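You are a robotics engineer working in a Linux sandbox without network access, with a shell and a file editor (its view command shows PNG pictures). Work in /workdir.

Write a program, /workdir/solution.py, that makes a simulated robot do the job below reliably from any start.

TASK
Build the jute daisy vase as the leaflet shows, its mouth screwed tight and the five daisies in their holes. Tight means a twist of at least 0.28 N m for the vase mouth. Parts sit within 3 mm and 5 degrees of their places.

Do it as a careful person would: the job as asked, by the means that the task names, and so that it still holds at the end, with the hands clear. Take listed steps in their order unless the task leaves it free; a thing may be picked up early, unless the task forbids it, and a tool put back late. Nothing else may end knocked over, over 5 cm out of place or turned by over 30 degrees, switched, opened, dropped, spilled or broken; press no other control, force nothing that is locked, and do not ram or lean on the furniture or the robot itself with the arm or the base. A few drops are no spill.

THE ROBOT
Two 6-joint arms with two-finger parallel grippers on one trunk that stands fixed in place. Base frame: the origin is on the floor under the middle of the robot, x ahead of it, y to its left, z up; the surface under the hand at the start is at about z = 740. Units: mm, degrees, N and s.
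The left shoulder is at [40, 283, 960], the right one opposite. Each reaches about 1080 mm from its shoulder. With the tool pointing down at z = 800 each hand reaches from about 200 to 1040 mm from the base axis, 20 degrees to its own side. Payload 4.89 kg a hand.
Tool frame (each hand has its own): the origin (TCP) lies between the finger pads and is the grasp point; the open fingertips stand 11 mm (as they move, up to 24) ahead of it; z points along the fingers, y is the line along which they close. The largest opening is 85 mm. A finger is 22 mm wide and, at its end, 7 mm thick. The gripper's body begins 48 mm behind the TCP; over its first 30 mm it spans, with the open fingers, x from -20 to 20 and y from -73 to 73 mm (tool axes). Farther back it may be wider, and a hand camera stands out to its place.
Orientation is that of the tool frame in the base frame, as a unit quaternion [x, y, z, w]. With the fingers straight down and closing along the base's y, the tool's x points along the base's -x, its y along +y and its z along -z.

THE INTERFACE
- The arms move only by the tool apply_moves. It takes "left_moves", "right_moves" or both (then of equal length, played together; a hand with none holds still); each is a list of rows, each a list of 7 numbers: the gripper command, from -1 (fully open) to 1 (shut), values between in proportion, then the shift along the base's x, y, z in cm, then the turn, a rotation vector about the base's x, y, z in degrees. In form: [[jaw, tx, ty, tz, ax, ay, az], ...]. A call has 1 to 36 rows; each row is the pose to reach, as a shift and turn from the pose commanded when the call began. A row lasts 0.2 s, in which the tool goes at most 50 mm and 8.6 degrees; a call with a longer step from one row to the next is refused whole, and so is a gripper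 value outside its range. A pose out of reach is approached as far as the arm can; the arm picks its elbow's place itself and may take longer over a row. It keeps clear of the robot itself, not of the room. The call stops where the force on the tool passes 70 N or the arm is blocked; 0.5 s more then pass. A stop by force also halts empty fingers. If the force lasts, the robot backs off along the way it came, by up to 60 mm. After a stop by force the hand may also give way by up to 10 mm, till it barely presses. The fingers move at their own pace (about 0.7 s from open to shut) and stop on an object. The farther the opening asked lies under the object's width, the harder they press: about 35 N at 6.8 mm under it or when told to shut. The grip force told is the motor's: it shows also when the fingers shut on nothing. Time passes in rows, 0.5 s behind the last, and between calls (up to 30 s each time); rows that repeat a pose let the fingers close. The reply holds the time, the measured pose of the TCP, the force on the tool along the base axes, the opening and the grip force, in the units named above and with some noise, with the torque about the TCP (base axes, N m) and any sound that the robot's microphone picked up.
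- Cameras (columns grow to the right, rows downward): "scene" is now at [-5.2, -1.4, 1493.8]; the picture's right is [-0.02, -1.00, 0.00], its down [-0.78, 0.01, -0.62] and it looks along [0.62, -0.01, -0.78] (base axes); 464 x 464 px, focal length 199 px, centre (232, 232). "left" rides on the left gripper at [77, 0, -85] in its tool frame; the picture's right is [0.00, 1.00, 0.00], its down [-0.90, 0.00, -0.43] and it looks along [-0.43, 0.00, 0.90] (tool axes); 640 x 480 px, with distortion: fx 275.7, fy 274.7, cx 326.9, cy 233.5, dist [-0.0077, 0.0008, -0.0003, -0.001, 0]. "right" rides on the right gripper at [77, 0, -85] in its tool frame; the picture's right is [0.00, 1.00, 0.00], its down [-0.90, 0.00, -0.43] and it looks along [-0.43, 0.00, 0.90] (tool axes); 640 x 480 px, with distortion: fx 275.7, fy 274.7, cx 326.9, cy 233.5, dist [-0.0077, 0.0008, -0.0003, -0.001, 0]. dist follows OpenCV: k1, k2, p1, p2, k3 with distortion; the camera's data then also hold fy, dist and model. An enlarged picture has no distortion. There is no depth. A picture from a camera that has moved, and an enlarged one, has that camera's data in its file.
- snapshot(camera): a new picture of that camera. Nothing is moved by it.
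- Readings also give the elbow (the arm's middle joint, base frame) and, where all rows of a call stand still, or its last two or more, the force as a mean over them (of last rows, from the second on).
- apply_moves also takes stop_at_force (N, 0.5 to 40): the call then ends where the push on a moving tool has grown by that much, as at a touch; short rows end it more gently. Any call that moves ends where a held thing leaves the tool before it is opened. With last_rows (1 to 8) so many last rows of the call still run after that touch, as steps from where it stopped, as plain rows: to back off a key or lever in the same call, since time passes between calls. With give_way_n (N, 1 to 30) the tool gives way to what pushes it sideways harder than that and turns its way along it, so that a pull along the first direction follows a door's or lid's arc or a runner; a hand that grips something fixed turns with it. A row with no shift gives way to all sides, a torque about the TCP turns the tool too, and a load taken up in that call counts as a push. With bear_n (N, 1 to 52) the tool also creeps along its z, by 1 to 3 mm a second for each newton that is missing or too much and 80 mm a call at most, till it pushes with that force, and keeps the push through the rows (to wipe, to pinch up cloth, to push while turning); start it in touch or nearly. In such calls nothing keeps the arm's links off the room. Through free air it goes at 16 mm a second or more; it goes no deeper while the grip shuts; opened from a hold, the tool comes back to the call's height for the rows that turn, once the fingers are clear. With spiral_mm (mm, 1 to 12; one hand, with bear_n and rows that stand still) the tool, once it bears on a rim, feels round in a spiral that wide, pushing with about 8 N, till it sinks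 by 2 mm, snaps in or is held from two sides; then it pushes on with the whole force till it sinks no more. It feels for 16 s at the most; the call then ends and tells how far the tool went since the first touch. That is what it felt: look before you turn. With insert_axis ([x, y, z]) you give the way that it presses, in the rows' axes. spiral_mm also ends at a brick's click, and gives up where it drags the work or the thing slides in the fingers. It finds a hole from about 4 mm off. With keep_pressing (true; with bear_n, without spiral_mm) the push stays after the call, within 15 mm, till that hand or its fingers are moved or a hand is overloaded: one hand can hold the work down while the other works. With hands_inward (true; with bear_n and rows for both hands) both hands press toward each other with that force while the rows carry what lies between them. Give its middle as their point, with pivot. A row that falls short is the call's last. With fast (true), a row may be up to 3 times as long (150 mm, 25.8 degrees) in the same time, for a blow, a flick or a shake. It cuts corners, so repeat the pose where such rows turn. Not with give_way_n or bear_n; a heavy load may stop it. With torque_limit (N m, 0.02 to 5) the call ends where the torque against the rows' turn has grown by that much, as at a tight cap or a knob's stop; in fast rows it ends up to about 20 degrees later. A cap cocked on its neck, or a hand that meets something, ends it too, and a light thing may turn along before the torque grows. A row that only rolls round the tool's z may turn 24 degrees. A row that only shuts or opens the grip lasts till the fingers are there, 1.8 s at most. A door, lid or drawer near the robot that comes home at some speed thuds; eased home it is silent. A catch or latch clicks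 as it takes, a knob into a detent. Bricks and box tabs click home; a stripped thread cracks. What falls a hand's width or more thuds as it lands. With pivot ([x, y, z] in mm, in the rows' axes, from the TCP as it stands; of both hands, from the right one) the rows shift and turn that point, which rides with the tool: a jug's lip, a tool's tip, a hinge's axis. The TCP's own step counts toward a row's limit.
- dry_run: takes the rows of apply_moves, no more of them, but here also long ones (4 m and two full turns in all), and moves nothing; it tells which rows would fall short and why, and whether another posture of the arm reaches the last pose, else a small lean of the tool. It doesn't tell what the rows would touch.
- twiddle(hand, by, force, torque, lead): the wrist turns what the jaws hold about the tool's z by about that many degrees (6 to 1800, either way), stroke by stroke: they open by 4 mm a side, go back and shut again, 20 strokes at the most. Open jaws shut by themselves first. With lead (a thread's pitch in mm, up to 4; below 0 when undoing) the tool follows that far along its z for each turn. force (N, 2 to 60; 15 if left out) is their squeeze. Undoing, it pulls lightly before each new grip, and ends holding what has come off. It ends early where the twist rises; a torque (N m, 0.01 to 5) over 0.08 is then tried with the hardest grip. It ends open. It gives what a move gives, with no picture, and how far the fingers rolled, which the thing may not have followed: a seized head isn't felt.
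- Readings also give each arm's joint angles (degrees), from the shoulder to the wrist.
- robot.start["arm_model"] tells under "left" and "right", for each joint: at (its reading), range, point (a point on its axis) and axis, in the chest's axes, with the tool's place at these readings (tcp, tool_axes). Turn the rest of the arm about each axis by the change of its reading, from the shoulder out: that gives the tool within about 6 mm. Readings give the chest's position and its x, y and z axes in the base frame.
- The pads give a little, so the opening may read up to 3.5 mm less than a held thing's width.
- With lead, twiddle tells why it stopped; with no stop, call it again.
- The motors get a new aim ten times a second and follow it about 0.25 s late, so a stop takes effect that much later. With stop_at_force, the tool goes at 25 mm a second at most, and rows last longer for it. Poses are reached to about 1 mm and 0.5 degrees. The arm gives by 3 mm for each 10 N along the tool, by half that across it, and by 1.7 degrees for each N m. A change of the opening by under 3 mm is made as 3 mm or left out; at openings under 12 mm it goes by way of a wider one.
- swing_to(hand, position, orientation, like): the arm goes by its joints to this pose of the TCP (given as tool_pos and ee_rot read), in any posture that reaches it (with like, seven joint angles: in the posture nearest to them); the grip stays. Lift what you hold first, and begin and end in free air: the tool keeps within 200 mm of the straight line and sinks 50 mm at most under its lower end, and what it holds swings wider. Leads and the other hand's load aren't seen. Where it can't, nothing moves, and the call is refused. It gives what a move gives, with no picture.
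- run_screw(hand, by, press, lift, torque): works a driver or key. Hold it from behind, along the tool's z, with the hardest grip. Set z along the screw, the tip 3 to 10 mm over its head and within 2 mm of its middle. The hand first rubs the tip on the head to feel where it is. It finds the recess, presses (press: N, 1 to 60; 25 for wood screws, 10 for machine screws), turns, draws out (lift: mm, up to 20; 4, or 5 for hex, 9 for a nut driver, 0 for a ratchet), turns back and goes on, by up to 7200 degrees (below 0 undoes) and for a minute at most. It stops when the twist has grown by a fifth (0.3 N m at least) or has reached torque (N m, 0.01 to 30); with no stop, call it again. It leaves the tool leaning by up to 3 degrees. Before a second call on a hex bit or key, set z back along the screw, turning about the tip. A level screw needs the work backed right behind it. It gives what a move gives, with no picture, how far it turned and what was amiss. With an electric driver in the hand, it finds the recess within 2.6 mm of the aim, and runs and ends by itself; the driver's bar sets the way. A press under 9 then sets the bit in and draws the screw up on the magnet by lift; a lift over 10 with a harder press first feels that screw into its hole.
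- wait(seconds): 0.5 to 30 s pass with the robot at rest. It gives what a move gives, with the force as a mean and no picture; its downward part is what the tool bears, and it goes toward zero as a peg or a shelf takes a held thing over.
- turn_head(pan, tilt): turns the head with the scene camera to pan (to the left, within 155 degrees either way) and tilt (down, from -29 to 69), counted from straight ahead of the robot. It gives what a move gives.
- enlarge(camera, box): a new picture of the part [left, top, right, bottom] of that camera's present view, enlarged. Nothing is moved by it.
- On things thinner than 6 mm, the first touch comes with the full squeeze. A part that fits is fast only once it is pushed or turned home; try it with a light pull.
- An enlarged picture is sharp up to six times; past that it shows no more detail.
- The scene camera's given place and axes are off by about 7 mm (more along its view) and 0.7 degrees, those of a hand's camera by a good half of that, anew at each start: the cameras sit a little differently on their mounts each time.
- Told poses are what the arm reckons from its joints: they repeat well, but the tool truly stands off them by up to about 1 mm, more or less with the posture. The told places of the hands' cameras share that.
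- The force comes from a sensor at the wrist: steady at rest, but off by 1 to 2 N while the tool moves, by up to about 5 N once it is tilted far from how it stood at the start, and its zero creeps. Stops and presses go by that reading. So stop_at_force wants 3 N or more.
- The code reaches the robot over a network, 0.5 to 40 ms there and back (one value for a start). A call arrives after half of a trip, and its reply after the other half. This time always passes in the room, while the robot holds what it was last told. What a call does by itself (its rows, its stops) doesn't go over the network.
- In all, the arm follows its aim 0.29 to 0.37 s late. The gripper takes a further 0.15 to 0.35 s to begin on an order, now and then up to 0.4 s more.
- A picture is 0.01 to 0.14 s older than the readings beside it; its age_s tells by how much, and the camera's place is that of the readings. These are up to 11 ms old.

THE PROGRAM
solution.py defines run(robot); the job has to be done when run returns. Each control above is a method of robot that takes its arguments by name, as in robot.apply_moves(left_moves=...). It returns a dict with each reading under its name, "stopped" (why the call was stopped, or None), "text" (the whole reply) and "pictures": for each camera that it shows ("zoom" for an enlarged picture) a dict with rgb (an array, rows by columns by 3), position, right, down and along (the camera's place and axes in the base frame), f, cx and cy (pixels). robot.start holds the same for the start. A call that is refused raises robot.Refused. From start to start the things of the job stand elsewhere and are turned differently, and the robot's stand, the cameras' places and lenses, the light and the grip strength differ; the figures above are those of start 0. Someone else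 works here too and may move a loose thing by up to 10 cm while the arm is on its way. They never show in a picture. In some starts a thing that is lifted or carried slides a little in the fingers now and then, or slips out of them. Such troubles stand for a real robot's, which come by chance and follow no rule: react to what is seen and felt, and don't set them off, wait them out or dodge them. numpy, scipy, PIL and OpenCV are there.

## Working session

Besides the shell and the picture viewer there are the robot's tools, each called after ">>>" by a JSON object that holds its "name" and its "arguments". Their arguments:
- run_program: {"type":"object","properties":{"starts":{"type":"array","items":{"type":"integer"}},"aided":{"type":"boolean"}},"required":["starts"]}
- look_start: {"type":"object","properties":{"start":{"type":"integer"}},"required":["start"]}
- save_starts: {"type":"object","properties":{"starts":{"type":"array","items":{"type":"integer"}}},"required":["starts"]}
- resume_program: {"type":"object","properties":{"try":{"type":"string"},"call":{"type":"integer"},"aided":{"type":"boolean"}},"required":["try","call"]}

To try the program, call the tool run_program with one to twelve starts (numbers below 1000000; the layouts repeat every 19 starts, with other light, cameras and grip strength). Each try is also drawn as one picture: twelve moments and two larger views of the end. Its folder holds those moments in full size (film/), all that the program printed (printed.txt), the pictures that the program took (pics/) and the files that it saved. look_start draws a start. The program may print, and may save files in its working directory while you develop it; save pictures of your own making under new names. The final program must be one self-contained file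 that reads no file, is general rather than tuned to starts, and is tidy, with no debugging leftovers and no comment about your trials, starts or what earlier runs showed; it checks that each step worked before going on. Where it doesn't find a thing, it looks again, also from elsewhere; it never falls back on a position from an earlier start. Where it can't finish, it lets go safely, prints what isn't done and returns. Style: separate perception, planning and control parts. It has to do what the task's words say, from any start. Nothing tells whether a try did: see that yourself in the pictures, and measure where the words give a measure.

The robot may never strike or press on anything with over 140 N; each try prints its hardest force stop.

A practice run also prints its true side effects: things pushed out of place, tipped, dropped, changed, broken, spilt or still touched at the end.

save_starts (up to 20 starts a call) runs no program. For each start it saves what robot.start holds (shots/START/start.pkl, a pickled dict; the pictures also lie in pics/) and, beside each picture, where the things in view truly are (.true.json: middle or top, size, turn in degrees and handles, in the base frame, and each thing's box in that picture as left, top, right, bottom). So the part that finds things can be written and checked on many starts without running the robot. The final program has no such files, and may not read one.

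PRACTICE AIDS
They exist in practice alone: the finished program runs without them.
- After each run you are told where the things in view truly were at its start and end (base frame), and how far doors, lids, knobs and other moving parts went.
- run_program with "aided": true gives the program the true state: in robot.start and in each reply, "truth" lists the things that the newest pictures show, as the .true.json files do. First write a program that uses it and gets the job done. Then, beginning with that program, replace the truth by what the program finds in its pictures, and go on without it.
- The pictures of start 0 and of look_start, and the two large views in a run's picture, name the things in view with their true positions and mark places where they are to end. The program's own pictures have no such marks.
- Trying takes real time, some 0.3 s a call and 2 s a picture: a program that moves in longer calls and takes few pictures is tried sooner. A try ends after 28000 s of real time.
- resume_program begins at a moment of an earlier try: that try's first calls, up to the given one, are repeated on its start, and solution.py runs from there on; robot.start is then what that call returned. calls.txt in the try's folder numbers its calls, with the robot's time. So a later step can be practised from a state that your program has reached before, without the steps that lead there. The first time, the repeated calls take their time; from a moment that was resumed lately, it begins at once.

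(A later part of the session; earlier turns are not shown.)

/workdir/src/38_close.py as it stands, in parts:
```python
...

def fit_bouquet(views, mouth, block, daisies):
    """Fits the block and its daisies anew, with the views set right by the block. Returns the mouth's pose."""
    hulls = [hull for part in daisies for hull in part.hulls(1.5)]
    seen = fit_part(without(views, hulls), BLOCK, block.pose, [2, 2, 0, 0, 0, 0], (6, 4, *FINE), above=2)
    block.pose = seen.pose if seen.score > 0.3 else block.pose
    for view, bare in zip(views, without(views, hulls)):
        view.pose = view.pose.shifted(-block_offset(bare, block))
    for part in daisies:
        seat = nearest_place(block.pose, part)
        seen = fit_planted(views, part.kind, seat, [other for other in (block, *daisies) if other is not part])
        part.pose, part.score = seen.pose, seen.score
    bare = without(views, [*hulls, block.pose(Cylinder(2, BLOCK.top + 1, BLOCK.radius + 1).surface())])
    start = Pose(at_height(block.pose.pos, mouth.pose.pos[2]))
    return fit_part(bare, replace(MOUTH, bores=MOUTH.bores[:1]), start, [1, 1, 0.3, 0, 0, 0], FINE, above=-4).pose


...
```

>>> {"name": "run_program", "arguments": {"starts": [362,363,364,365,366,367,368,369,370,371,372,373], "aided": true}}

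```text
start 362: the program ran to its end; ended at 703 s after 434 calls; force stops 0; side effects: none; picture: runs/050_start362/film.png
truly, at the start (base frame, mm): green wound ring middle [641.0, 265.0, 758.0], turned 101.0 degrees; cream wound ring middle [813.0, 134.0, 758.0], turned -165.0 degrees; red wound ring middle [783.0, 366.0, 758.0], turned -129.0 degrees; beige wound ring middle [765.0, 255.0, 758.0], turned -90.0 degrees; purple wound ring middle [742.0, 448.0, 749.0], turned -175.0 degrees; five-hole stem block middle [667.0, -188.0, 762.0], turned -23.0 degrees; short twine daisy middle [636.0, 27.0, 764.0], turned -21.0 degrees; short twine daisy middle [743.0, -92.0, 764.0], turned 175.0 degrees; middling twine daisy middle [843.0, 200.0, 753.0], turned 161.0 degrees; middling twine daisy middle [791.0, -330.0, 749.0], turned 178.0 degrees; tall twine daisy middle [868.0, -72.0, 757.0], turned -132.0 degrees; vase mouth middle [675.0, -60.0, 764.0], turned -90.0 degrees; vase foot middle [725.0, 55.0, 812.0], turned -90.0 degrees; project board middle [725.0, 55.0, 756.0], turned -90.0 degrees
truly, at the end (base frame, mm): green wound ring middle [724.0, 55.0, 774.0], turned 78.0 degrees; cream wound ring middle [725.0, 54.0, 793.0], turned -171.0 degrees; red wound ring middle [725.0, 55.0, 812.0], turned -155.0 degrees; beige wound ring middle [725.0, 55.0, 831.0], turned -120.0 degrees; purple wound ring middle [724.0, 55.0, 850.0], turned 143.0 degrees; five-hole stem block middle [725.0, 55.0, 889.0], turned 0.0 degrees; short twine daisy middle [725.0, 74.0, 908.0], turned 165.0 degrees; short twine daisy middle [725.0, 36.0, 908.0], turned 169.0 degrees; middling twine daisy middle [706.0, 53.0, 919.0], turned 29.0 degrees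; middling twine daisy middle [743.0, 55.0, 919.0], turned 179.0 degrees; tall twine daisy middle [724.0, 55.0, 931.0], turned -92.0 degrees; vase mouth middle [725.0, 55.0, 875.0], turned -152.0 degrees
[212] The mouth is tight: it bore 0.84 N m.
[433] The daisies stand within 1.7 mm of their places.
[433] The vase is built.

start 363: the program ran to its end; ended at 690 s after 437 calls; force stops 0; side effects: none; picture: runs/050_start363/film.png
truly, at the start (base frame, mm): green wound ring middle [674.0, 236.0, 758.0], turned -16.0 degrees; cream wound ring middle [875.0, 95.0, 758.0], turned 83.0 degrees; red wound ring middle [747.0, 358.0, 758.0], turned -23.0 degrees; beige wound ring middle [775.0, 245.0, 758.0], turned -170.0 degrees; purple wound ring middle [725.0, 165.0, 758.0], turned -90.0 degrees; five-hole stem block middle [675.0, 88.0, 762.0], turned 49.0 degrees; short twine daisy middle [732.0, -45.0, 764.0], turned 26.0 degrees; short twine daisy middle [860.0, 172.0, 764.0], turned 151.0 degrees; middling twine daisy middle [770.0, -122.0, 758.0], turned -169.0 degrees; middling twine daisy middle [863.0, -312.0, 753.0], turned 166.0 degrees; tall twine daisy middle [921.0, -127.0, 752.0], turned -36.0 degrees; vase mouth middle [794.0, -285.0, 761.0], turned -2.0 degrees; vase foot middle [775.0, 55.0, 812.0], turned -90.0 degrees
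truly, at the end (base frame, mm): green wound ring middle [775.0, 55.0, 774.0], turned -30.0 degrees; cream wound ring middle [775.0, 56.0, 793.0], turned 78.0 degrees; red wound ring middle [776.0, 55.0, 812.0], turned -52.0 degrees; beige wound ring middle [775.0, 55.0, 831.0], turned 169.0 degrees; purple wound ring middle [775.0, 55.0, 850.0], turned -115.0 degrees; five-hole stem block middle [775.0, 54.0, 889.0], turned -179.0 degrees; short twine daisy middle [777.0, 34.0, 908.0], turned 170.0 degrees; short twine daisy middle [775.0, 73.0, 908.0], turned 3.0 degrees; middling twine daisy middle [793.0, 56.0, 919.0], turned -164.0 degrees; middling twine daisy middle [757.0, 55.0, 919.0], turned -64.0 degrees; tall twine daisy middle [776.0, 54.0, 931.0], turned 0.0 degrees; vase mouth middle [775.0, 55.0, 875.0], turned -33.0 degrees
[222] The mouth is tight: it bore 0.82 N m.
[337] middling white daisy: it is not where it was; looking again.
[436] The daisies stand within 1.9 mm of their places.
[436] The vase is built.

start 364: the program ran to its end; ended at 811 s after 488 calls; force stops 0; side effects: none; picture: runs/050_start364/film.png
truly, at the start (base frame, mm): green wound ring middle [524.0, 130.0, 758.0], turned 75.0 degrees; cream wound ring middle [608.0, -154.0, 758.0], turned 27.0 degrees; red wound ring middle [633.0, 239.0, 758.0], turned -136.0 degrees; beige wound ring middle [665.0, 155.0, 758.0], turned -90.0 degrees; purple wound ring middle [718.0, 228.0, 758.0], turned 88.0 degrees; five-hole stem block middle [616.0, -281.0, 762.0], turned -68.0 degrees; short twine daisy middle [543.0, -238.0, 764.0], turned 95.0 degrees; short twine daisy middle [768.0, -17.0, 749.0], turned -85.0 degrees; middling twine daisy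 middle [768.0, -90.0, 779.0], turned -102.0 degrees; middling twine daisy middle [709.0, -398.0, 749.0], turned 72.0 degrees; tall twine daisy middle [729.0, -94.0, 761.0], turned -171.0 degrees; vase mouth middle [619.0, -433.0, 755.0], turned -71.0 degrees; vase foot middle [625.0, -45.0, 812.0], turned -90.0 degrees; project board middle [625.0, -45.0, 756.0], turned -90.0 degrees; vase leaflet middle [899.0, -63.0, 873.0], turned -95.0 degrees
truly, at the end (base frame, mm): green wound ring middle [625.0, -45.0, 774.0], turned 50.0 degrees; cream wound ring middle [624.0, -45.0, 793.0], turned 30.0 degrees; red wound ring middle [624.0, -45.0, 812.0], turned -171.0 degrees; beige wound ring middle [624.0, -45.0, 831.0], turned -116.0 degrees; purple wound ring middle [625.0, -45.0, 850.0], turned 66.0 degrees; five-hole stem block middle [624.0, -45.0, 889.0], turned -90.0 degrees; short twine daisy middle [624.0, -26.0, 908.0], turned 169.0 degrees; short twine daisy middle [625.0, -64.0, 908.0], turned 31.0 degrees; middling twine daisy middle [605.0, -47.0, 919.0], turned -166.0 degrees; middling twine daisy middle [645.0, -44.0, 919.0], turned -171.0 degrees; tall twine daisy middle [623.0, -46.0, 931.0], turned 5.0 degrees; vase mouth middle [625.0, -45.0, 875.0], turned -102.0 degrees
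[156] vase mouth: it has been moved; looking again.
[237] The mouth is tight: it bore 0.93 N m.
[365] middling white daisy: it is not where it was; looking again.
[487] The daisies stand within 2.1 mm of their places.
[487] The vase is built.

start 365: the program ran to its end; ended at 979 s after 557 calls; force stops 0; side effects: none; picture: runs/050_start365/film.png
truly, at the start (base frame, mm): green wound ring middle [660.0, 381.0, 758.0], turned -33.0 degrees; cream wound ring middle [720.0, 201.0, 758.0], turned 122.0 degrees; red wound ring middle [547.0, 319.0, 758.0], turned -69.0 degrees; beige wound ring middle [665.0, 305.0, 758.0], turned -90.0 degrees; purple wound ring middle [538.0, 172.0, 758.0], turned -121.0 degrees; five-hole stem block middle [617.0, -251.0, 757.0], turned -102.0 degrees; short twine daisy middle [737.0, -193.0, 754.0], turned 127.0 degrees; short twine daisy middle [771.0, 221.0, 768.0], turned -101.0 degrees; middling twine daisy middle [759.0, 28.0, 753.0], turned -137.0 degrees; middling twine daisy middle [698.0, -280.0, 749.0], turned -85.0 degrees; tall twine daisy middle [623.0, -18.0, 761.0], turned 19.0 degrees; vase mouth middle [555.0, 1.0, 764.0], turned 115.0 degrees; vase foot middle [625.0, 105.0, 812.0], turned -90.0 degrees; project board middle [625.0, 105.0, 756.0], turned -90.0 degrees
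truly, at the end (base frame, mm): green wound ring middle [626.0, 106.0, 774.0], turned -64.0 degrees; cream wound ring middle [626.0, 105.0, 793.0], turned 109.0 degrees; red wound ring middle [625.0, 106.0, 812.0], turned -93.0 degrees; beige wound ring middle [625.0, 105.0, 831.0], turned -116.0 degrees; purple wound ring middle [625.0, 105.0, 850.0], turned -128.0 degrees; five-hole stem block middle [625.0, 105.0, 889.0], turned -90.0 degrees; short twine daisy middle [626.0, 87.0, 908.0], turned 88.0 degrees; short twine daisy middle [625.0, 125.0, 908.0], turned 36.0 degrees; middling twine daisy middle [607.0, 106.0, 919.0], turned 168.0 degrees; middling twine daisy middle [646.0, 103.0, 919.0], turned -15.0 degrees; tall twine daisy middle [625.0, 107.0, 931.0], turned 49.0 degrees; vase mouth middle [625.0, 105.0, 875.0], turned 53.0 degrees
[225] The mouth is tight: it bore 0.73 N m.
[284] short red daisy: it is not where it was; looking again.
[402] middling white daisy: it sits askew in the fingers; looking again.
[556] The daisies stand within 2.6 mm of their places.
[556] The vase is built.

start 366: the program ran to its end; ended at 912 s after 527 calls; force stops 0; side effects: none; picture: runs/050_start366/film.png
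truly, at the start (base frame, mm): green wound ring middle [734.0, 354.0, 758.0], turned -56.0 degrees; cream wound ring middle [866.0, 245.0, 758.0], turned 167.0 degrees; red wound ring middle [868.0, 388.0, 758.0], turned -5.0 degrees; beige wound ring middle [867.0, 122.0, 758.0], turned 41.0 degrees; purple wound ring middle [749.0, 212.0, 758.0], turned 171.0 degrees; five-hole stem block middle [897.0, -180.0, 759.0], turned 11.0 degrees; short twine daisy middle [671.0, 148.0, 764.0], turned 121.0 degrees; short twine daisy middle [797.0, -99.0, 764.0], turned -170.0 degrees; middling twine daisy middle [870.0, 54.0, 755.0], turned -99.0 degrees; middling twine daisy middle [796.0, -271.0, 749.0], turned 31.0 degrees; tall twine daisy middle [913.0, -92.0, 752.0], turned -38.0 degrees; vase mouth middle [666.0, 17.0, 764.0], turned 63.0 degrees; vase foot middle [775.0, 105.0, 812.0], turned -90.0 degrees; project board middle [775.0, 105.0, 756.0], turned -90.0 degrees
truly, at the end (base frame, mm): green wound ring middle [774.0, 106.0, 774.0], turned -76.0 degrees; cream wound ring middle [774.0, 106.0, 793.0], turned 158.0 degrees; red wound ring middle [774.0, 106.0, 812.0], turned -30.0 degrees; beige wound ring middle [775.0, 106.0, 831.0], turned 35.0 degrees; purple wound ring middle [774.0, 107.0, 850.0], turned 156.0 degrees; five-hole stem block middle [774.0, 105.0, 889.0], turned -90.0 degrees; short twine daisy middle [775.0, 125.0, 908.0], turned -14.0 degrees; short twine daisy middle [775.0, 87.0, 908.0], turned 12.0 degrees; middling twine daisy middle [755.0, 107.0, 919.0], turned -174.0 degrees; middling twine daisy middle [795.0, 107.0, 919.0], turned -172.0 degrees; tall twine daisy middle [773.0, 108.0, 931.0], turned -12.0 degrees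; vase mouth middle [774.0, 106.0, 875.0], turned -28.0 degrees
[61] cream ring: it slipped out of the fingers; looking again.
[242] The mouth is tight: it bore 1.12 N m.
[285] stem block: it sits askew in the fingers; looking again.
[526] The daisies stand within 1.7 mm of their places.
[526] The vase is built.

start 367: the program ran to its end; ended at 741 s after 444 calls; force stops 0; side effects: none; picture: runs/050_start367/film.png
truly, at the start (base frame, mm): green wound ring middle [750.0, 433.0, 758.0], turned 76.0 degrees; cream wound ring middle [710.0, 248.0, 758.0], turned 170.0 degrees; red wound ring middle [570.0, 224.0, 758.0], turned -81.0 degrees; beige wound ring middle [666.0, 338.0, 758.0], turned 12.0 degrees; purple wound ring middle [578.0, 305.0, 758.0], turned 88.0 degrees; five-hole stem block middle [603.0, -93.0, 762.0], turned -83.0 degrees; short twine daisy middle [691.0, -135.0, 764.0], turned -154.0 degrees; short twine daisy middle [693.0, 68.0, 764.0], turned -14.0 degrees; middling twine daisy middle [787.0, 60.0, 754.0], turned -152.0 degrees; middling twine daisy middle [590.0, 100.0, 758.0], turned -166.0 degrees; tall twine daisy middle [786.0, 185.0, 757.0], turned -19.0 degrees; vase mouth middle [558.0, -15.0, 762.0], turned -90.0 degrees; vase foot middle [675.0, 155.0, 812.0], turned -90.0 degrees; project board middle [675.0, 155.0, 756.0], turned -90.0 degrees
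truly, at the end (base frame, mm): green wound ring middle [675.0, 155.0, 774.0], turned 56.0 degrees; cream wound ring middle [675.0, 156.0, 793.0], turned 154.0 degrees; red wound ring middle [675.0, 155.0, 812.0], turned -88.0 degrees; beige wound ring middle [675.0, 156.0, 831.0], turned -17.0 degrees; purple wound ring middle [674.0, 155.0, 850.0], turned 65.0 degrees; five-hole stem block middle [674.0, 155.0, 889.0], turned -90.0 degrees; short twine daisy middle [674.0, 136.0, 908.0], turned 165.0 degrees; short twine daisy middle [674.0, 174.0, 908.0], turned -11.0 degrees; middling twine daisy middle [656.0, 154.0, 919.0], turned 14.0 degrees; middling twine daisy middle [693.0, 154.0, 919.0], turned -16.0 degrees; tall twine daisy middle [674.0, 156.0, 931.0], turned -5.0 degrees; vase mouth middle [675.0, 155.0, 875.0], turned -143.0 degrees
[212] The mouth is tight: it bore 0.84 N m.
[222] stem block: it has been moved; looking again.
[443] The daisies stand within 2.3 mm of their places.
[443] The vase is built.

start 368: the program ran to its end; ended at 635 s after 420 calls; force stops 0; side effects: none; picture: runs/050_start368/film.png
truly, at the start (base frame, mm): green wound ring middle [678.0, 147.0, 758.0], turned 21.0 degrees; cream wound ring middle [756.0, 94.0, 758.0], turned -4.0 degrees; red wound ring middle [734.0, 319.0, 758.0], turned -132.0 degrees; beige wound ring middle [789.0, 184.0, 758.0], turned -172.0 degrees; purple wound ring middle [632.0, 64.0, 758.0], turned 2.0 degrees; five-hole stem block middle [641.0, -215.0, 762.0], turned 116.0 degrees; short twine daisy middle [838.0, -407.0, 768.0], turned -25.0 degrees; short twine daisy middle [825.0, 35.0, 755.0], turned -121.0 degrees; middling twine daisy middle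 [811.0, -95.0, 758.0], turned 162.0 degrees; middling twine daisy middle [845.0, -275.0, 753.0], turned 37.0 degrees; tall twine daisy middle [755.0, -212.0, 774.0], turned -107.0 degrees; vase mouth middle [642.0, -113.0, 764.0], turned -113.0 degrees; vase foot middle [725.0, 5.0, 812.0], turned -90.0 degrees; project board middle [725.0, 5.0, 756.0], turned -90.0 degrees
truly, at the end (base frame, mm): green wound ring middle [724.0, 6.0, 774.0], turned 8.0 degrees; cream wound ring middle [725.0, 6.0, 793.0], turned -21.0 degrees; red wound ring middle [725.0, 6.0, 812.0], turned -162.0 degrees; beige wound ring middle [725.0, 6.0, 831.0], turned 167.0 degrees; purple wound ring middle [725.0, 6.0, 850.0], turned -13.0 degrees; five-hole stem block middle [725.0, 4.0, 889.0], turned 90.0 degrees; short twine daisy middle [726.0, -14.0, 908.0], turned 73.0 degrees; short twine daisy middle [726.0, 24.0, 908.0], turned 113.0 degrees; middling twine daisy middle [707.0, 6.0, 919.0], turned 125.0 degrees; middling twine daisy middle [746.0, 6.0, 919.0], turned 165.0 degrees; tall twine daisy middle [725.0, 6.0, 931.0], turned 169.0 degrees; vase mouth middle [725.0, 5.0, 875.0], turned -163.0 degrees
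[201] The mouth is tight: it bore 1.06 N m.
[419] The daisies stand within 1.6 mm of their places.
[419] The vase is built.

start 369: the program ran to its end; ended at 770 s after 466 calls; force stops 0; side effects: none; picture: runs/050_start369/film.png
truly, at the start (base frame, mm): green wound ring middle [667.0, 287.0, 758.0], turned -69.0 degrees; cream wound ring middle [814.0, 211.0, 758.0], turned -135.0 degrees; red wound ring middle [786.0, 423.0, 758.0], turned 171.0 degrees; beige wound ring middle [866.0, 303.0, 758.0], turned -19.0 degrees; purple wound ring middle [736.0, 213.0, 758.0], turned -90.0 degrees; five-hole stem block middle [658.0, -141.0, 760.0], turned 164.0 degrees; short twine daisy middle [832.0, -308.0, 768.0], turned 30.0 degrees; short twine daisy middle [923.0, -29.0, 749.0], turned 153.0 degrees; middling twine daisy middle [784.0, -94.0, 758.0], turned 8.0 degrees; middling twine daisy middle [781.0, -211.0, 756.0], turned 154.0 degrees; tall twine daisy middle [886.0, 91.0, 757.0], turned -76.0 degrees; vase mouth middle [740.0, -2.0, 764.0], turned -63.0 degrees; vase foot middle [775.0, 105.0, 812.0], turned -90.0 degrees
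truly, at the end (base frame, mm): green wound ring middle [775.0, 106.0, 774.0], turned -82.0 degrees; cream wound ring middle [775.0, 106.0, 793.0], turned -149.0 degrees; red wound ring middle [775.0, 106.0, 812.0], turned 143.0 degrees; beige wound ring middle [775.0, 105.0, 831.0], turned -49.0 degrees; purple wound ring middle [775.0, 105.0, 850.0], turned -108.0 degrees; five-hole stem block middle [775.0, 104.0, 889.0], turned 180.0 degrees; short twine daisy middle [776.0, 86.0, 908.0], turned 57.0 degrees; short twine daisy middle [776.0, 124.0, 908.0], turned 144.0 degrees; middling twine daisy middle [795.0, 105.0, 919.0], turned 139.0 degrees; middling twine daisy middle [755.0, 105.0, 919.0], turned 165.0 degrees; tall twine daisy middle [774.0, 106.0, 931.0], turned 169.0 degrees; vase mouth middle [775.0, 105.0, 875.0], turned -113.0 degrees
[200] The mouth is tight: it bore 0.87 N m.
[465] The daisies stand within 1.5 mm of their places.
[465] The vase is built.

start 370: the program ran to its end; ended at 708 s after 430 calls; force stops 0; side effects: none; picture: runs/050_start370/film.png
truly, at the start (base frame, mm): green wound ring middle [620.0, 245.0, 758.0], turned -90.0 degrees; cream wound ring middle [743.0, 167.0, 758.0], turned -30.0 degrees; red wound ring middle [678.0, 347.0, 758.0], turned -159.0 degrees; beige wound ring middle [715.0, 255.0, 758.0], turned -90.0 degrees; purple wound ring middle [579.0, 40.0, 758.0], turned -111.0 degrees; five-hole stem block middle [554.0, -159.0, 759.0], turned 103.0 degrees; short twine daisy middle [785.0, -211.0, 764.0], turned -114.0 degrees; short twine daisy middle [760.0, 56.0, 764.0], turned 179.0 degrees; middling twine daisy middle [703.0, -137.0, 758.0], turned -4.0 degrees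; middling twine daisy middle [664.0, -206.0, 758.0], turned 76.0 degrees; tall twine daisy middle [780.0, -36.0, 761.0], turned 178.0 degrees; vase mouth middle [575.0, -47.0, 764.0], turned -134.0 degrees; vase foot middle [675.0, 55.0, 812.0], turned -90.0 degrees; project board middle [675.0, 55.0, 756.0], turned -90.0 degrees
truly, at the end (base frame, mm): green wound ring middle [675.0, 55.0, 774.0], turned -101.0 degrees; cream wound ring middle [675.0, 56.0, 793.0], turned -44.0 degrees; red wound ring middle [676.0, 56.0, 812.0], turned 171.0 degrees; beige wound ring middle [675.0, 56.0, 831.0], turned -112.0 degrees; purple wound ring middle [675.0, 56.0, 850.0], turned -123.0 degrees; five-hole stem block middle [674.0, 55.0, 889.0], turned 86.0 degrees; short twine daisy middle [672.0, 37.0, 908.0], turned 139.0 degrees; short twine daisy middle [674.0, 75.0, 908.0], turned -10.0 degrees; middling twine daisy middle [656.0, 55.0, 919.0], turned 113.0 degrees; middling twine daisy middle [695.0, 55.0, 919.0], turned 162.0 degrees; tall twine daisy middle [676.0, 57.0, 931.0], turned -21.0 degrees; vase mouth middle [675.0, 55.0, 875.0], turned 166.0 degrees
[198] The mouth is tight: it bore 0.89 N m.
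[429] The daisies stand within 2.3 mm of their places.
[429] The vase is built.

start 371: the program ran to its end; ended at 908 s after 565 calls; force stops 0; side effects: none; picture: runs/050_start371/film.png
truly, at the start (base frame, mm): green wound ring middle [727.0, 379.0, 758.0], turned -177.0 degrees; cream wound ring middle [790.0, 163.0, 758.0], turned 44.0 degrees; red wound ring middle [800.0, 332.0, 758.0], turned 86.0 degrees; beige wound ring middle [787.0, 251.0, 758.0], turned -63.0 degrees; purple wound ring middle [640.0, 219.0, 758.0], turned -34.0 degrees; five-hole stem block middle [637.0, 100.0, 762.0], turned -7.0 degrees; short twine daisy middle [878.0, -289.0, 768.0], turned 151.0 degrees; middling twine daisy middle [837.0, -35.0, 754.0], turned -20.0 degrees; middling twine daisy middle [823.0, -200.0, 758.0], turned 173.0 degrees; tall twine daisy middle [831.0, -131.0, 757.0], turned 32.0 degrees; vase mouth middle [675.0, -60.0, 764.0], turned -90.0 degrees; vase foot middle [725.0, 55.0, 812.0], turned -90.0 degrees
truly, at the end (base frame, mm): green wound ring middle [725.0, 56.0, 774.0], turned 150.0 degrees; cream wound ring middle [725.0, 55.0, 793.0], turned 18.0 degrees; red wound ring middle [725.0, 55.0, 812.0], turned 56.0 degrees; beige wound ring middle [724.0, 55.0, 831.0], turned -93.0 degrees; purple wound ring middle [725.0, 55.0, 850.0], turned -58.0 degrees; five-hole stem block middle [724.0, 54.0, 889.0], turned 0.0 degrees; short twine daisy middle [724.0, 35.0, 908.0], turned 8.0 degrees; short twine daisy middle [723.0, 73.0, 908.0], turned -51.0 degrees; middling twine daisy middle [706.0, 53.0, 919.0], turned 31.0 degrees; middling twine daisy middle [743.0, 53.0, 919.0], turned 145.0 degrees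; tall twine daisy middle [725.0, 55.0, 931.0], turned 171.0 degrees; vase mouth middle [725.0, 55.0, 875.0], turned -151.0 degrees
[220] The mouth is tight: it bore 0.93 N m.
[461] middling white daisy: it does not go in; looking again.
[564] The daisies stand within 2.5 mm of their places.
[564] The vase is built.

start 372: the program ran to its end; ended at 678 s after 440 calls; force stops 0; side effects: none; picture: runs/050_start372/film.png
truly, at the start (base frame, mm): green wound ring middle [533.0, 236.0, 758.0], turned 87.0 degrees; cream wound ring middle [714.0, 156.0, 758.0], turned 47.0 degrees; red wound ring middle [652.0, 360.0, 758.0], turned -133.0 degrees; beige wound ring middle [665.0, 255.0, 758.0], turned -90.0 degrees; purple wound ring middle [575.0, 165.0, 758.0], turned -90.0 degrees; five-hole stem block middle [572.0, -195.0, 762.0], turned -111.0 degrees; short twine daisy middle [524.0, -201.0, 756.0], turned -162.0 degrees; short twine daisy middle [731.0, 228.0, 764.0], turned -156.0 degrees; middling twine daisy middle [636.0, -21.0, 758.0], turned -96.0 degrees; middling twine daisy middle [672.0, -302.0, 749.0], turned 98.0 degrees; tall twine daisy middle [728.0, -54.0, 761.0], turned -176.0 degrees; vase mouth middle [523.0, -70.0, 764.0], turned 73.0 degrees; vase foot middle [625.0, 55.0, 812.0], turned -90.0 degrees; project board middle [625.0, 55.0, 756.0], turned -90.0 degrees; vase leaflet middle [909.0, 89.0, 873.0], turned -91.0 degrees
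truly, at the end (base frame, mm): green wound ring middle [625.0, 56.0, 774.0], turned 61.0 degrees; cream wound ring middle [624.0, 56.0, 793.0], turned 33.0 degrees; red wound ring middle [624.0, 56.0, 812.0], turned -172.0 degrees; beige wound ring middle [625.0, 56.0, 831.0], turned -119.0 degrees; purple wound ring middle [625.0, 56.0, 850.0], turned -112.0 degrees; five-hole stem block middle [625.0, 55.0, 889.0], turned -89.0 degrees; short twine daisy middle [625.0, 35.0, 908.0], turned 133.0 degrees; short twine daisy middle [626.0, 73.0, 908.0], turned -9.0 degrees; middling twine daisy middle [607.0, 56.0, 919.0], turned -171.0 degrees; middling twine daisy middle [643.0, 57.0, 919.0], turned 171.0 degrees; tall twine daisy middle [625.0, 55.0, 931.0], turned 162.0 degrees; vase mouth middle [625.0, 55.0, 875.0], turned 6.0 degrees
[226] The mouth is tight: it bore 1.05 N m.
[439] The daisies stand within 1.9 mm of their places.
[439] The vase is built.

start 373: the program ran to its end; ended at 771 s after 486 calls; force stops 0; side effects: none; picture: runs/050_start373/film.png
truly, at the start (base frame, mm): green wound ring middle [639.0, 297.0, 758.0], turned -55.0 degrees; cream wound ring middle [728.0, 212.0, 758.0], turned 23.0 degrees; red wound ring middle [798.0, 358.0, 758.0], turned -48.0 degrees; beige wound ring middle [814.0, 248.0, 758.0], turned 14.0 degrees; purple wound ring middle [626.0, 112.0, 758.0], turned 114.0 degrees; five-hole stem block middle [606.0, -130.0, 760.0], turned 55.0 degrees; short twine daisy middle [724.0, -170.0, 764.0], turned -82.0 degrees; short twine daisy middle [757.0, 4.0, 764.0], turned -177.0 degrees; middling twine daisy middle [840.0, 55.0, 753.0], turned 44.0 degrees; middling twine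 daisy middle [836.0, -151.0, 753.0], turned 126.0 degrees; tall twine daisy middle [763.0, -74.0, 775.0], turned -79.0 degrees; vase mouth middle [746.0, -243.0, 760.0], turned -62.0 degrees; vase foot middle [725.0, 105.0, 812.0], turned -90.0 degrees; project board middle [725.0, 105.0, 756.0], turned -90.0 degrees
truly, at the end (base frame, mm): green wound ring middle [726.0, 105.0, 774.0], turned -79.0 degrees; cream wound ring middle [725.0, 106.0, 793.0], turned 10.0 degrees; red wound ring middle [725.0, 105.0, 812.0], turned -77.0 degrees; beige wound ring middle [725.0, 106.0, 831.0], turned -6.0 degrees; purple wound ring middle [724.0, 105.0, 850.0], turned 100.0 degrees; five-hole stem block middle [725.0, 106.0, 889.0], turned 0.0 degrees; short twine daisy middle [726.0, 87.0, 908.0], turned -17.0 degrees; short twine daisy middle [726.0, 126.0, 908.0], turned 45.0 degrees; middling twine daisy middle [706.0, 105.0, 919.0], turned 146.0 degrees; middling twine daisy middle [746.0, 105.0, 919.0], turned -166.0 degrees; tall twine daisy middle [727.0, 105.0, 931.0], turned 12.0 degrees; vase mouth middle [725.0, 105.0, 875.0], turned -105.0 degrees
[217] The mouth is tight: it bore 0.83 N m.
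[485] The daisies stand within 2.0 mm of their places.
[485] The vase is built.
```

```bash
cd /workdir; for r in runs/050_start*; do echo $r; sed -n '/TRUEUP/,$p' $r/log.txt | grep "fit_bouq\|TRUE \|way \[\|feel True\|stop" | sed 's/  */ /g; s/(.*s)//; s/ daisy//; s/fit_bouquet//' | cut -c1-150; done
```

```text
runs/050_start362
[433 698]  b [-0.73 -0.49] | m [-0.88 -0.3 ] 0.67 | m [ 0.27 -1.73] 0.73 | t [-0.78 -0.51] 0.60
 TRUE block [0. 0.] yaw 0.0 | m-19 [ 0.2 -2. ] 4 | m+19 [-1.2 0. ] 0 | t+0 [-1. 0.] 0 
runs/050_start363
[436 685]  b [ 0.26 -0.74] | m [-0.91 1.09] 0.75 | m [1.37 0.42] 0.75 | t [ 0.45 -0.89] 0.66
 TRUE block [ 0. -1.] yaw -179.0 | m+19 [-1.2 1. ] 4 | m-19 [1.2 0. ] 4 | t+0 [ 1. -1.] 0 
runs/050_start364
[487 806]  b [-0.87 -0.39] | m [0.67 1.09] 0.73 | m [-0.9 -1.97] 0.74 | t [-1.01 -0.6 ] 0.58
 TRUE block [-1. 0.] yaw -90.0 | m-19 [-0.8 -2. ] 4 | m+19 [0.8 1. ] 5 | t+0 [-2. -1.] 2 
runs/050_start365
[547 957]  b [ 0.47 -0.2 ] | m [ 2.05 -1.81] 0.67 | m [ 1.66 -1.82] 0.65 | t [-0.25 1.96] 0.60
 TRUE block [0. 0.] yaw -90.0 | m-19 [ 1.2 -2. ] 4 | m+19 [ 1.8 -2. ] 5 | t+0 [0. 2.] 3 
[547 957] tipping middling white way [0. 1. 0.] 
[556 974]  b [ 0.46 -0.15] | m [ 1.86 -1.81] 0.74 | m [1.26 1.4 ] 0.66 | t [0.21 2.04] 0.62
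 TRUE block [0. 0.] yaw -90.0 | m-19 [1.2 1. ] 4 | m+19 [ 1.8 -2. ] 5 | t+0 [0. 2.] 3 
runs/050_start366
[526 907]  b [-0.43 -0.74] | m [0.96 0.86] 0.72 | m [-0.39 0.61] 0.69 | t [-0.89 1.43] 0.59
 TRUE block [ 0. -1.] yaw -90.0 | m-19 [0.2 1. ] 2 | m+19 [1.8 1. ] 4 | t+0 [-1. 2.] 3 
runs/050_start367
[443 737]  b [-0.64 0.25] | m [-1.88 -1.31] 0.65 | m [ 0.34 -1.39] 0.69 | t [-0.57 0.21] 0.49
 TRUE block [-1. 0.] yaw -90.0 | m-19 [ 0.2 -1. ] 4 | m+19 [-1.2 -1. ] 4 | t+0 [-1. 1.] 1 
runs/050_start368
[419 630]  b [-0.38 -1.08] | m [1.38 0.76] 0.67 | m [0.59 0.41] 0.71 | t [-0.36 1.26] 0.52
 TRUE block [ 0. -1.] yaw 90.0 | m-19 [1.2 1. ] 4 | m+19 [1.8 1. ] 5 | t+0 [0. 1.] 3 
runs/050_start369
[465 765]  b [-0.04 -0.99] | m [0.04 0.65] 0.63 | m [-0.47 0.55] 0.71 | t [-0.47 1.39] 0.61
 TRUE block [ 0. -1.] yaw 180.0 | m+19 [0.8 0. ] 3 | m-19 [-0.8 0. ] 3 | t+0 [-1. 1.] 3 
runs/050_start370
[420 686]  b [-1.23 -0.18] | m [0.48 0.55] 0.70 | m [-0.39 2.41] 0.75 | t [-1.57 2.1 ] 0.68
 TRUE block [-1. 0.] yaw 86.0 | m-19 [0.2 2. ] 3 | m+19 [0.8 0. ] 5 | t+0 [-2. 2.] 3 
[420 686] tipping middling white way [-0. -1. 0.] 
[429 703]  b [-1.15 -0.17] | m [0.5 0.58] 0.68 | m [-0.33 0.07] 0.67 | t [1.28 1.95] 0.69
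 TRUE block [-1. 0.] yaw 86.0 | m-19 [0.2 0. ] 2 | m+19 [0.8 0. ] 5 | t+0 [1. 2.] 5 
runs/050_start371
[564 903]  b [-1.05 -0.61] | m [-1.44 -1.51] 0.69 | m [-0.23 -2.07] 0.68 | t [-0.99 -0.41] 0.49
 TRUE block [-1. -1.] yaw 0.0 | m-19 [ 0.2 -2. ] 4 | m+19 [-1.2 -2. ] 2 | t+0 [0. 0.] 1 
runs/050_start372
[439 673]  b [-0.03 -0.45] | m [-1.32 1.43] 0.76 | m [0.92 0.86] 0.74 | t [-0.14 -0.37] 0.61
 TRUE block [0. 0.] yaw -89.0 | m-19 [1.2 1. ] 3 | m+19 [-1.2 2. ] 4 | t+0 [0. 0.] 1 
runs/050_start373
[471 739]  b [-0.39 0.81] | m [1.2 2.73] 0.67 | m [-0.25 2.35] 0.64 | t [-0.51 1.09] 0.58
 TRUE block [0. 1.] yaw 0.0 | m-19 [0.2 2. ] 3 | m+19 [1.8 3. ] 5 | t+0 [-1. 1.] 1 
[471 739] tipping middling white way [ 0. -1. 0.] 
[471 739] tipping middling white way [ 0. -1. 0.] 
[485 766]  b [-0.37 0.69] | m [ 1.21 -0.36] 0.69 | m [-0.07 -0.33] 0.69 | t [ 1.99 -0.08] 0.62
 TRUE block [0. 1.] yaw 0.0 | m-19 [0.2 0. ] 3 | m+19 [1.8 0. ] 4 | t+0 [2. 0.] 3 
```

```bash
cd /workdir && cat build.sh && wc -l src/*.py
```

```text
#!/bin/sh
cd /workdir && cat src/*.py "$@" > solution.py && python3 -c "import ast;ast.parse(open('solution.py').read())" && wc -l solution.py
    19 src/10_head.py
    93 src/20_geometry.py
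   182 src/22_kit.py
    70 src/24_world.py
   154 src/30_views.py
   153 src/32_edges.py
    78 src/34_fixtures.py
   318 src/36_parts.py
   180 src/38_close.py
   226 src/50_motion.py
   251 src/52_grasps.py
   176 src/60_control.py
   512 src/70_job.py
  2412 total
```

```bash
cd /workdir && ls runs | tail -15 && cat runs/050_start370/printed.txt | tail -30 && grep -n "TRUE \|plant\|block" runs/050_start370/log.txt | head -60
```

```text
049_start359
049_start360
049_start361
050_start362
050_start363
050_start364
050_start365
050_start366
050_start367
050_start368
050_start369
050_start370
050_start371
050_start372
050_start373
[198] The mouth is tight: it bore 0.89 N m.
[429] The daisies stand within 2.3 mm of their places.
[429] The vase is built.
2:      stem block at [ 553.84 -159.01  758.77] tilt 15.6 score 0.96 err [-0.16 -0.01 -0.23] true tilt 16 yaw 103.0
128:[201 360] STEP stem block
129:[201 360]   plan_move stem block side 1 builds True slant 0 lean 16 w 50.3 cost 0.3 (3.1s)
130:[205 368]   refit stem block at [ 553.16 -159.51  758.02] tilt 15.8 score 0.95 err [ 0.16 -0.51 -0.98] true tilt 16 yaw 103.0 moved 1.1 (0.1s)
131:[205 368]   plan_move stem block side 1 builds True slant 0 lean 16 w 50.3 cost 0.3 (1.5s)
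136:[214 383]   fit_held stem block at [731.56  40.24 918.43] tilt 0.3 score 0.94 err [-0.44 -0.76 -0.57] true tilt 0 yaw 90.0 slid [-0.22 -0.54 -0.56] turned [ 0.08  0.24 -0.1 ] (0.0s)
142:[223 392]   fit_built stem block at [673.21  54.25 890.72] tilt 1.3 score 0.73 err [-1.79 -0.75  1.72] true tilt 0 yaw 90.0 off [-1.5  -0.03  1.72] (0.1s)
151:[238 422]   block_offset left [ 1.05  0.58 -1.52] (0.0s)
152:[238 422]   block_offset scene [0.86 0.02 0.93] (0.0s)
155:[242 424]   block_offset left [ 0.87  0.5  -1.85] (0.0s)
156:[242 424]   block_offset scene [ 0.9  -0.12  0.97] (0.0s)
164:[252 434]   block_offset left [ 1.21  0.39 -2.05] (0.0s)
165:[252 434]   block_offset scene [ 0.9  -0.17  0.97] (0.0s)
166:[252 434]   fit_planted short red daisy at [671.3   73.64 932.45] tilt 3.1 score 0.64 err [-1.41 -0.54  0.49] true tilt 3 yaw -6.0 off [-2.54  0.2  -0.05] (0.3s)
182:[282 492]   block_offset right [ 1.27 -0.42 -0.72] (0.0s)
183:[282 492]   block_offset scene [ 0.83 -0.27  0.88] (0.0s)
186:[286 496]   block_offset right [ 1.34 -0.31 -0.99] (0.0s)
187:[286 496]   block_offset scene [ 0.88 -0.15  0.94] (0.0s)
195:[296 505]   block_offset right [ 1.44 -0.25 -1.01] (0.0s)
196:[296 505]   block_offset scene [ 0.87 -0.77  0.88] (0.0s)
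197:[296 505]   fit_planted short red daisy at [673.07  36.34 931.77] tilt 1.7 score 0.67 err [-1.2  -0.32 -0.22] true tilt 3 yaw 143.0 off [ 0.5   1.28 -0.73] (0.2s)
206:[310 533]   block_offset right [ 1.44 -0.86 -1.21] (0.0s)
207:[310 533]   block_offset scene [ 0.86 -0.67  0.88] (0.0s)
210:[314 536]   block_offset right [ 1.35 -0.39 -0.99] (0.0s)
211:[314 536]   block_offset scene [ 0.85 -0.78  0.85] (0.0s)
219:[324 545]   block_offset right [ 1.77 -0.3  -0.78] (0.0s)
220:[324 545]   block_offset scene [ 1.15 -1.05  1.15] (0.0s)
221:[324 545]   fit_planted middling white daisy at [691.59  56.97 954.31] tilt 3.1 score 0.72 err [-1.97  0.12  0.36] true tilt 3 yaw 166.0 off [-0.8   3.36 -0.19] (0.3s)
237:[354 598]   block_offset right [ 1.11 -1.18 -0.23] (0.0s)
238:[354 598]   block_offset scene [ 1.12 -1.01  1.13] (0.0s)
241:[358 602]   block_offset right [ 1.26 -1.49 -0.72] (0.0s)
242:[358 602]   block_offset scene [ 0. -0.  0.] (0.0s)
250:[368 611]   block_offset right [ 1.39 -1.29 -0.45] (0.0s)
251:[368 611]   block_offset scene [ 0. -0.  0.] (0.0s)
252:[368 611]   fit_planted middling white daisy at [655.78  58.48 953.88] tilt 3.7 score 0.79 err [-2.21 -0.56 -0.05] true tilt 3 yaw 114.0 off [ 1.77  3.6  -0.62] (0.3s)
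260:[383 649]   block_offset left [ 0.  0. -0.] (0.0s)
261:[383 649]   block_offset scene [ 1.2  -0.31  1.27] (0.0s)
290:[416 680]   block_offset left [ 0.71  0.9  -1.15] (0.0s)
291:[416 680]   block_offset scene [ 0. -0.  0.] (0.0s)
292:[416 680]   fit_planted tall pink daisy at [672.29  58.73 978.04] tilt 3.0 score 0.57 err [-0.29 -0.72  0.11] true tilt 3 yaw -23.0 off [-0.91  4.48 -0.46] (0.5s)
294:[420 686]   block_offset left [-0.4   0.75 -0.82] (0.0s)
295:[420 686]   block_offset left [-0.67 -0.46 -0.78] (0.0s)
296:[420 686]   fit_planted short red daisy at [673.69  74.94 932.18] tilt 2.5 score 0.66 err [ 0.36 -0.87  0.2 ] true tilt 4 yaw -10.0 off [-1.    1.44 -0.32] (0.2s)
297:[420 686]   fit_planted short red daisy at [672.94  37.6  932.51] tilt 3.3 score 0.67 err [ 1.15 -0.75  0.55] true tilt 3 yaw 139.0 off [-0.49  2.49  0.01] (0.2s)
298:[420 686]   fit_planted middling white daisy at [697.16  56.84 954.22] tilt 4.7 score 0.70 err [-0.03  0.03  0.34] true tilt 5 yaw 162.0 off [ 3.91  3.17 -0.28] (0.2s)
299:[420 686]   fit_planted middling white daisy at [656.62  58.83 954.36] tilt 3.5 score 0.75 err [-0.3  -0.11  0.43] true tilt 3 yaw 114.0 off [ 1.75  3.88 -0.14] (0.2s)
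300:[420 686]   fit_planted tall pink daisy at [673.31  59.18 978.24] tilt 3.2 score 0.68 err [ 0.72 -0.41  0.32] true tilt 3 yaw -23.0 off [-0.74  4.87 -0.26] (0.3s)
302:      TRUE block [-1.  0.] yaw 86.0 | m-19 [0.2 2. ] 3 | m+19 [0.8 0. ] 5 | t+0 [-2.  2.] 3 (1.3s)
308:[429 703]   block_offset left [-0.29  0.68 -0.71] (0.0s)
309:[429 703]   block_offset left [-0.61 -0.73 -0.82] (0.0s)
310:[429 703]   fit_planted short red daisy at [673.26  74.92 932.46] tilt 2.5 score 0.71 err [ 0.08 -0.69  0.48] true tilt 4 yaw -10.0 off [-1.26  1.23 -0.04] (0.2s)
311:[429 703]   fit_planted short red daisy at [673.11  37.81 932.11] tilt 3.2 score 0.65 err [ 1.16 -0.54  0.15] true tilt 3 yaw 139.0 off [-0.13  2.5  -0.39] (0.2s)
312:[429 703]   fit_planted middling white daisy at [696.7   56.86 954.61] tilt 4.2 score 0.68 err [-0.27  0.25  0.7 ] true tilt 5 yaw 162.0 off [3.63 2.99 0.11] (0.2s)
313:[429 703]   fit_planted middling white daisy at [656.31  54.28 953.39] tilt 1.5 score 0.67 err [-0.5  -0.26 -0.6 ] true tilt 2 yaw 113.0 off [ 1.62 -0.86 -1.11] (0.3s)
314:[429 703]   fit_planted tall pink daisy at [679.2   59.18 978.08] tilt 4.7 score 0.69 err [ 0.31 -0.37  0.24] true tilt 5 yaw -21.0 off [ 5.32  4.68 -0.42] (0.3s)
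316:      TRUE block [-1.  0.] yaw 86.0 | m-19 [0.2 0. ] 2 | m+19 [0.8 0. ] 5 | t+0 [1. 2.] 5 (1.3s)
```

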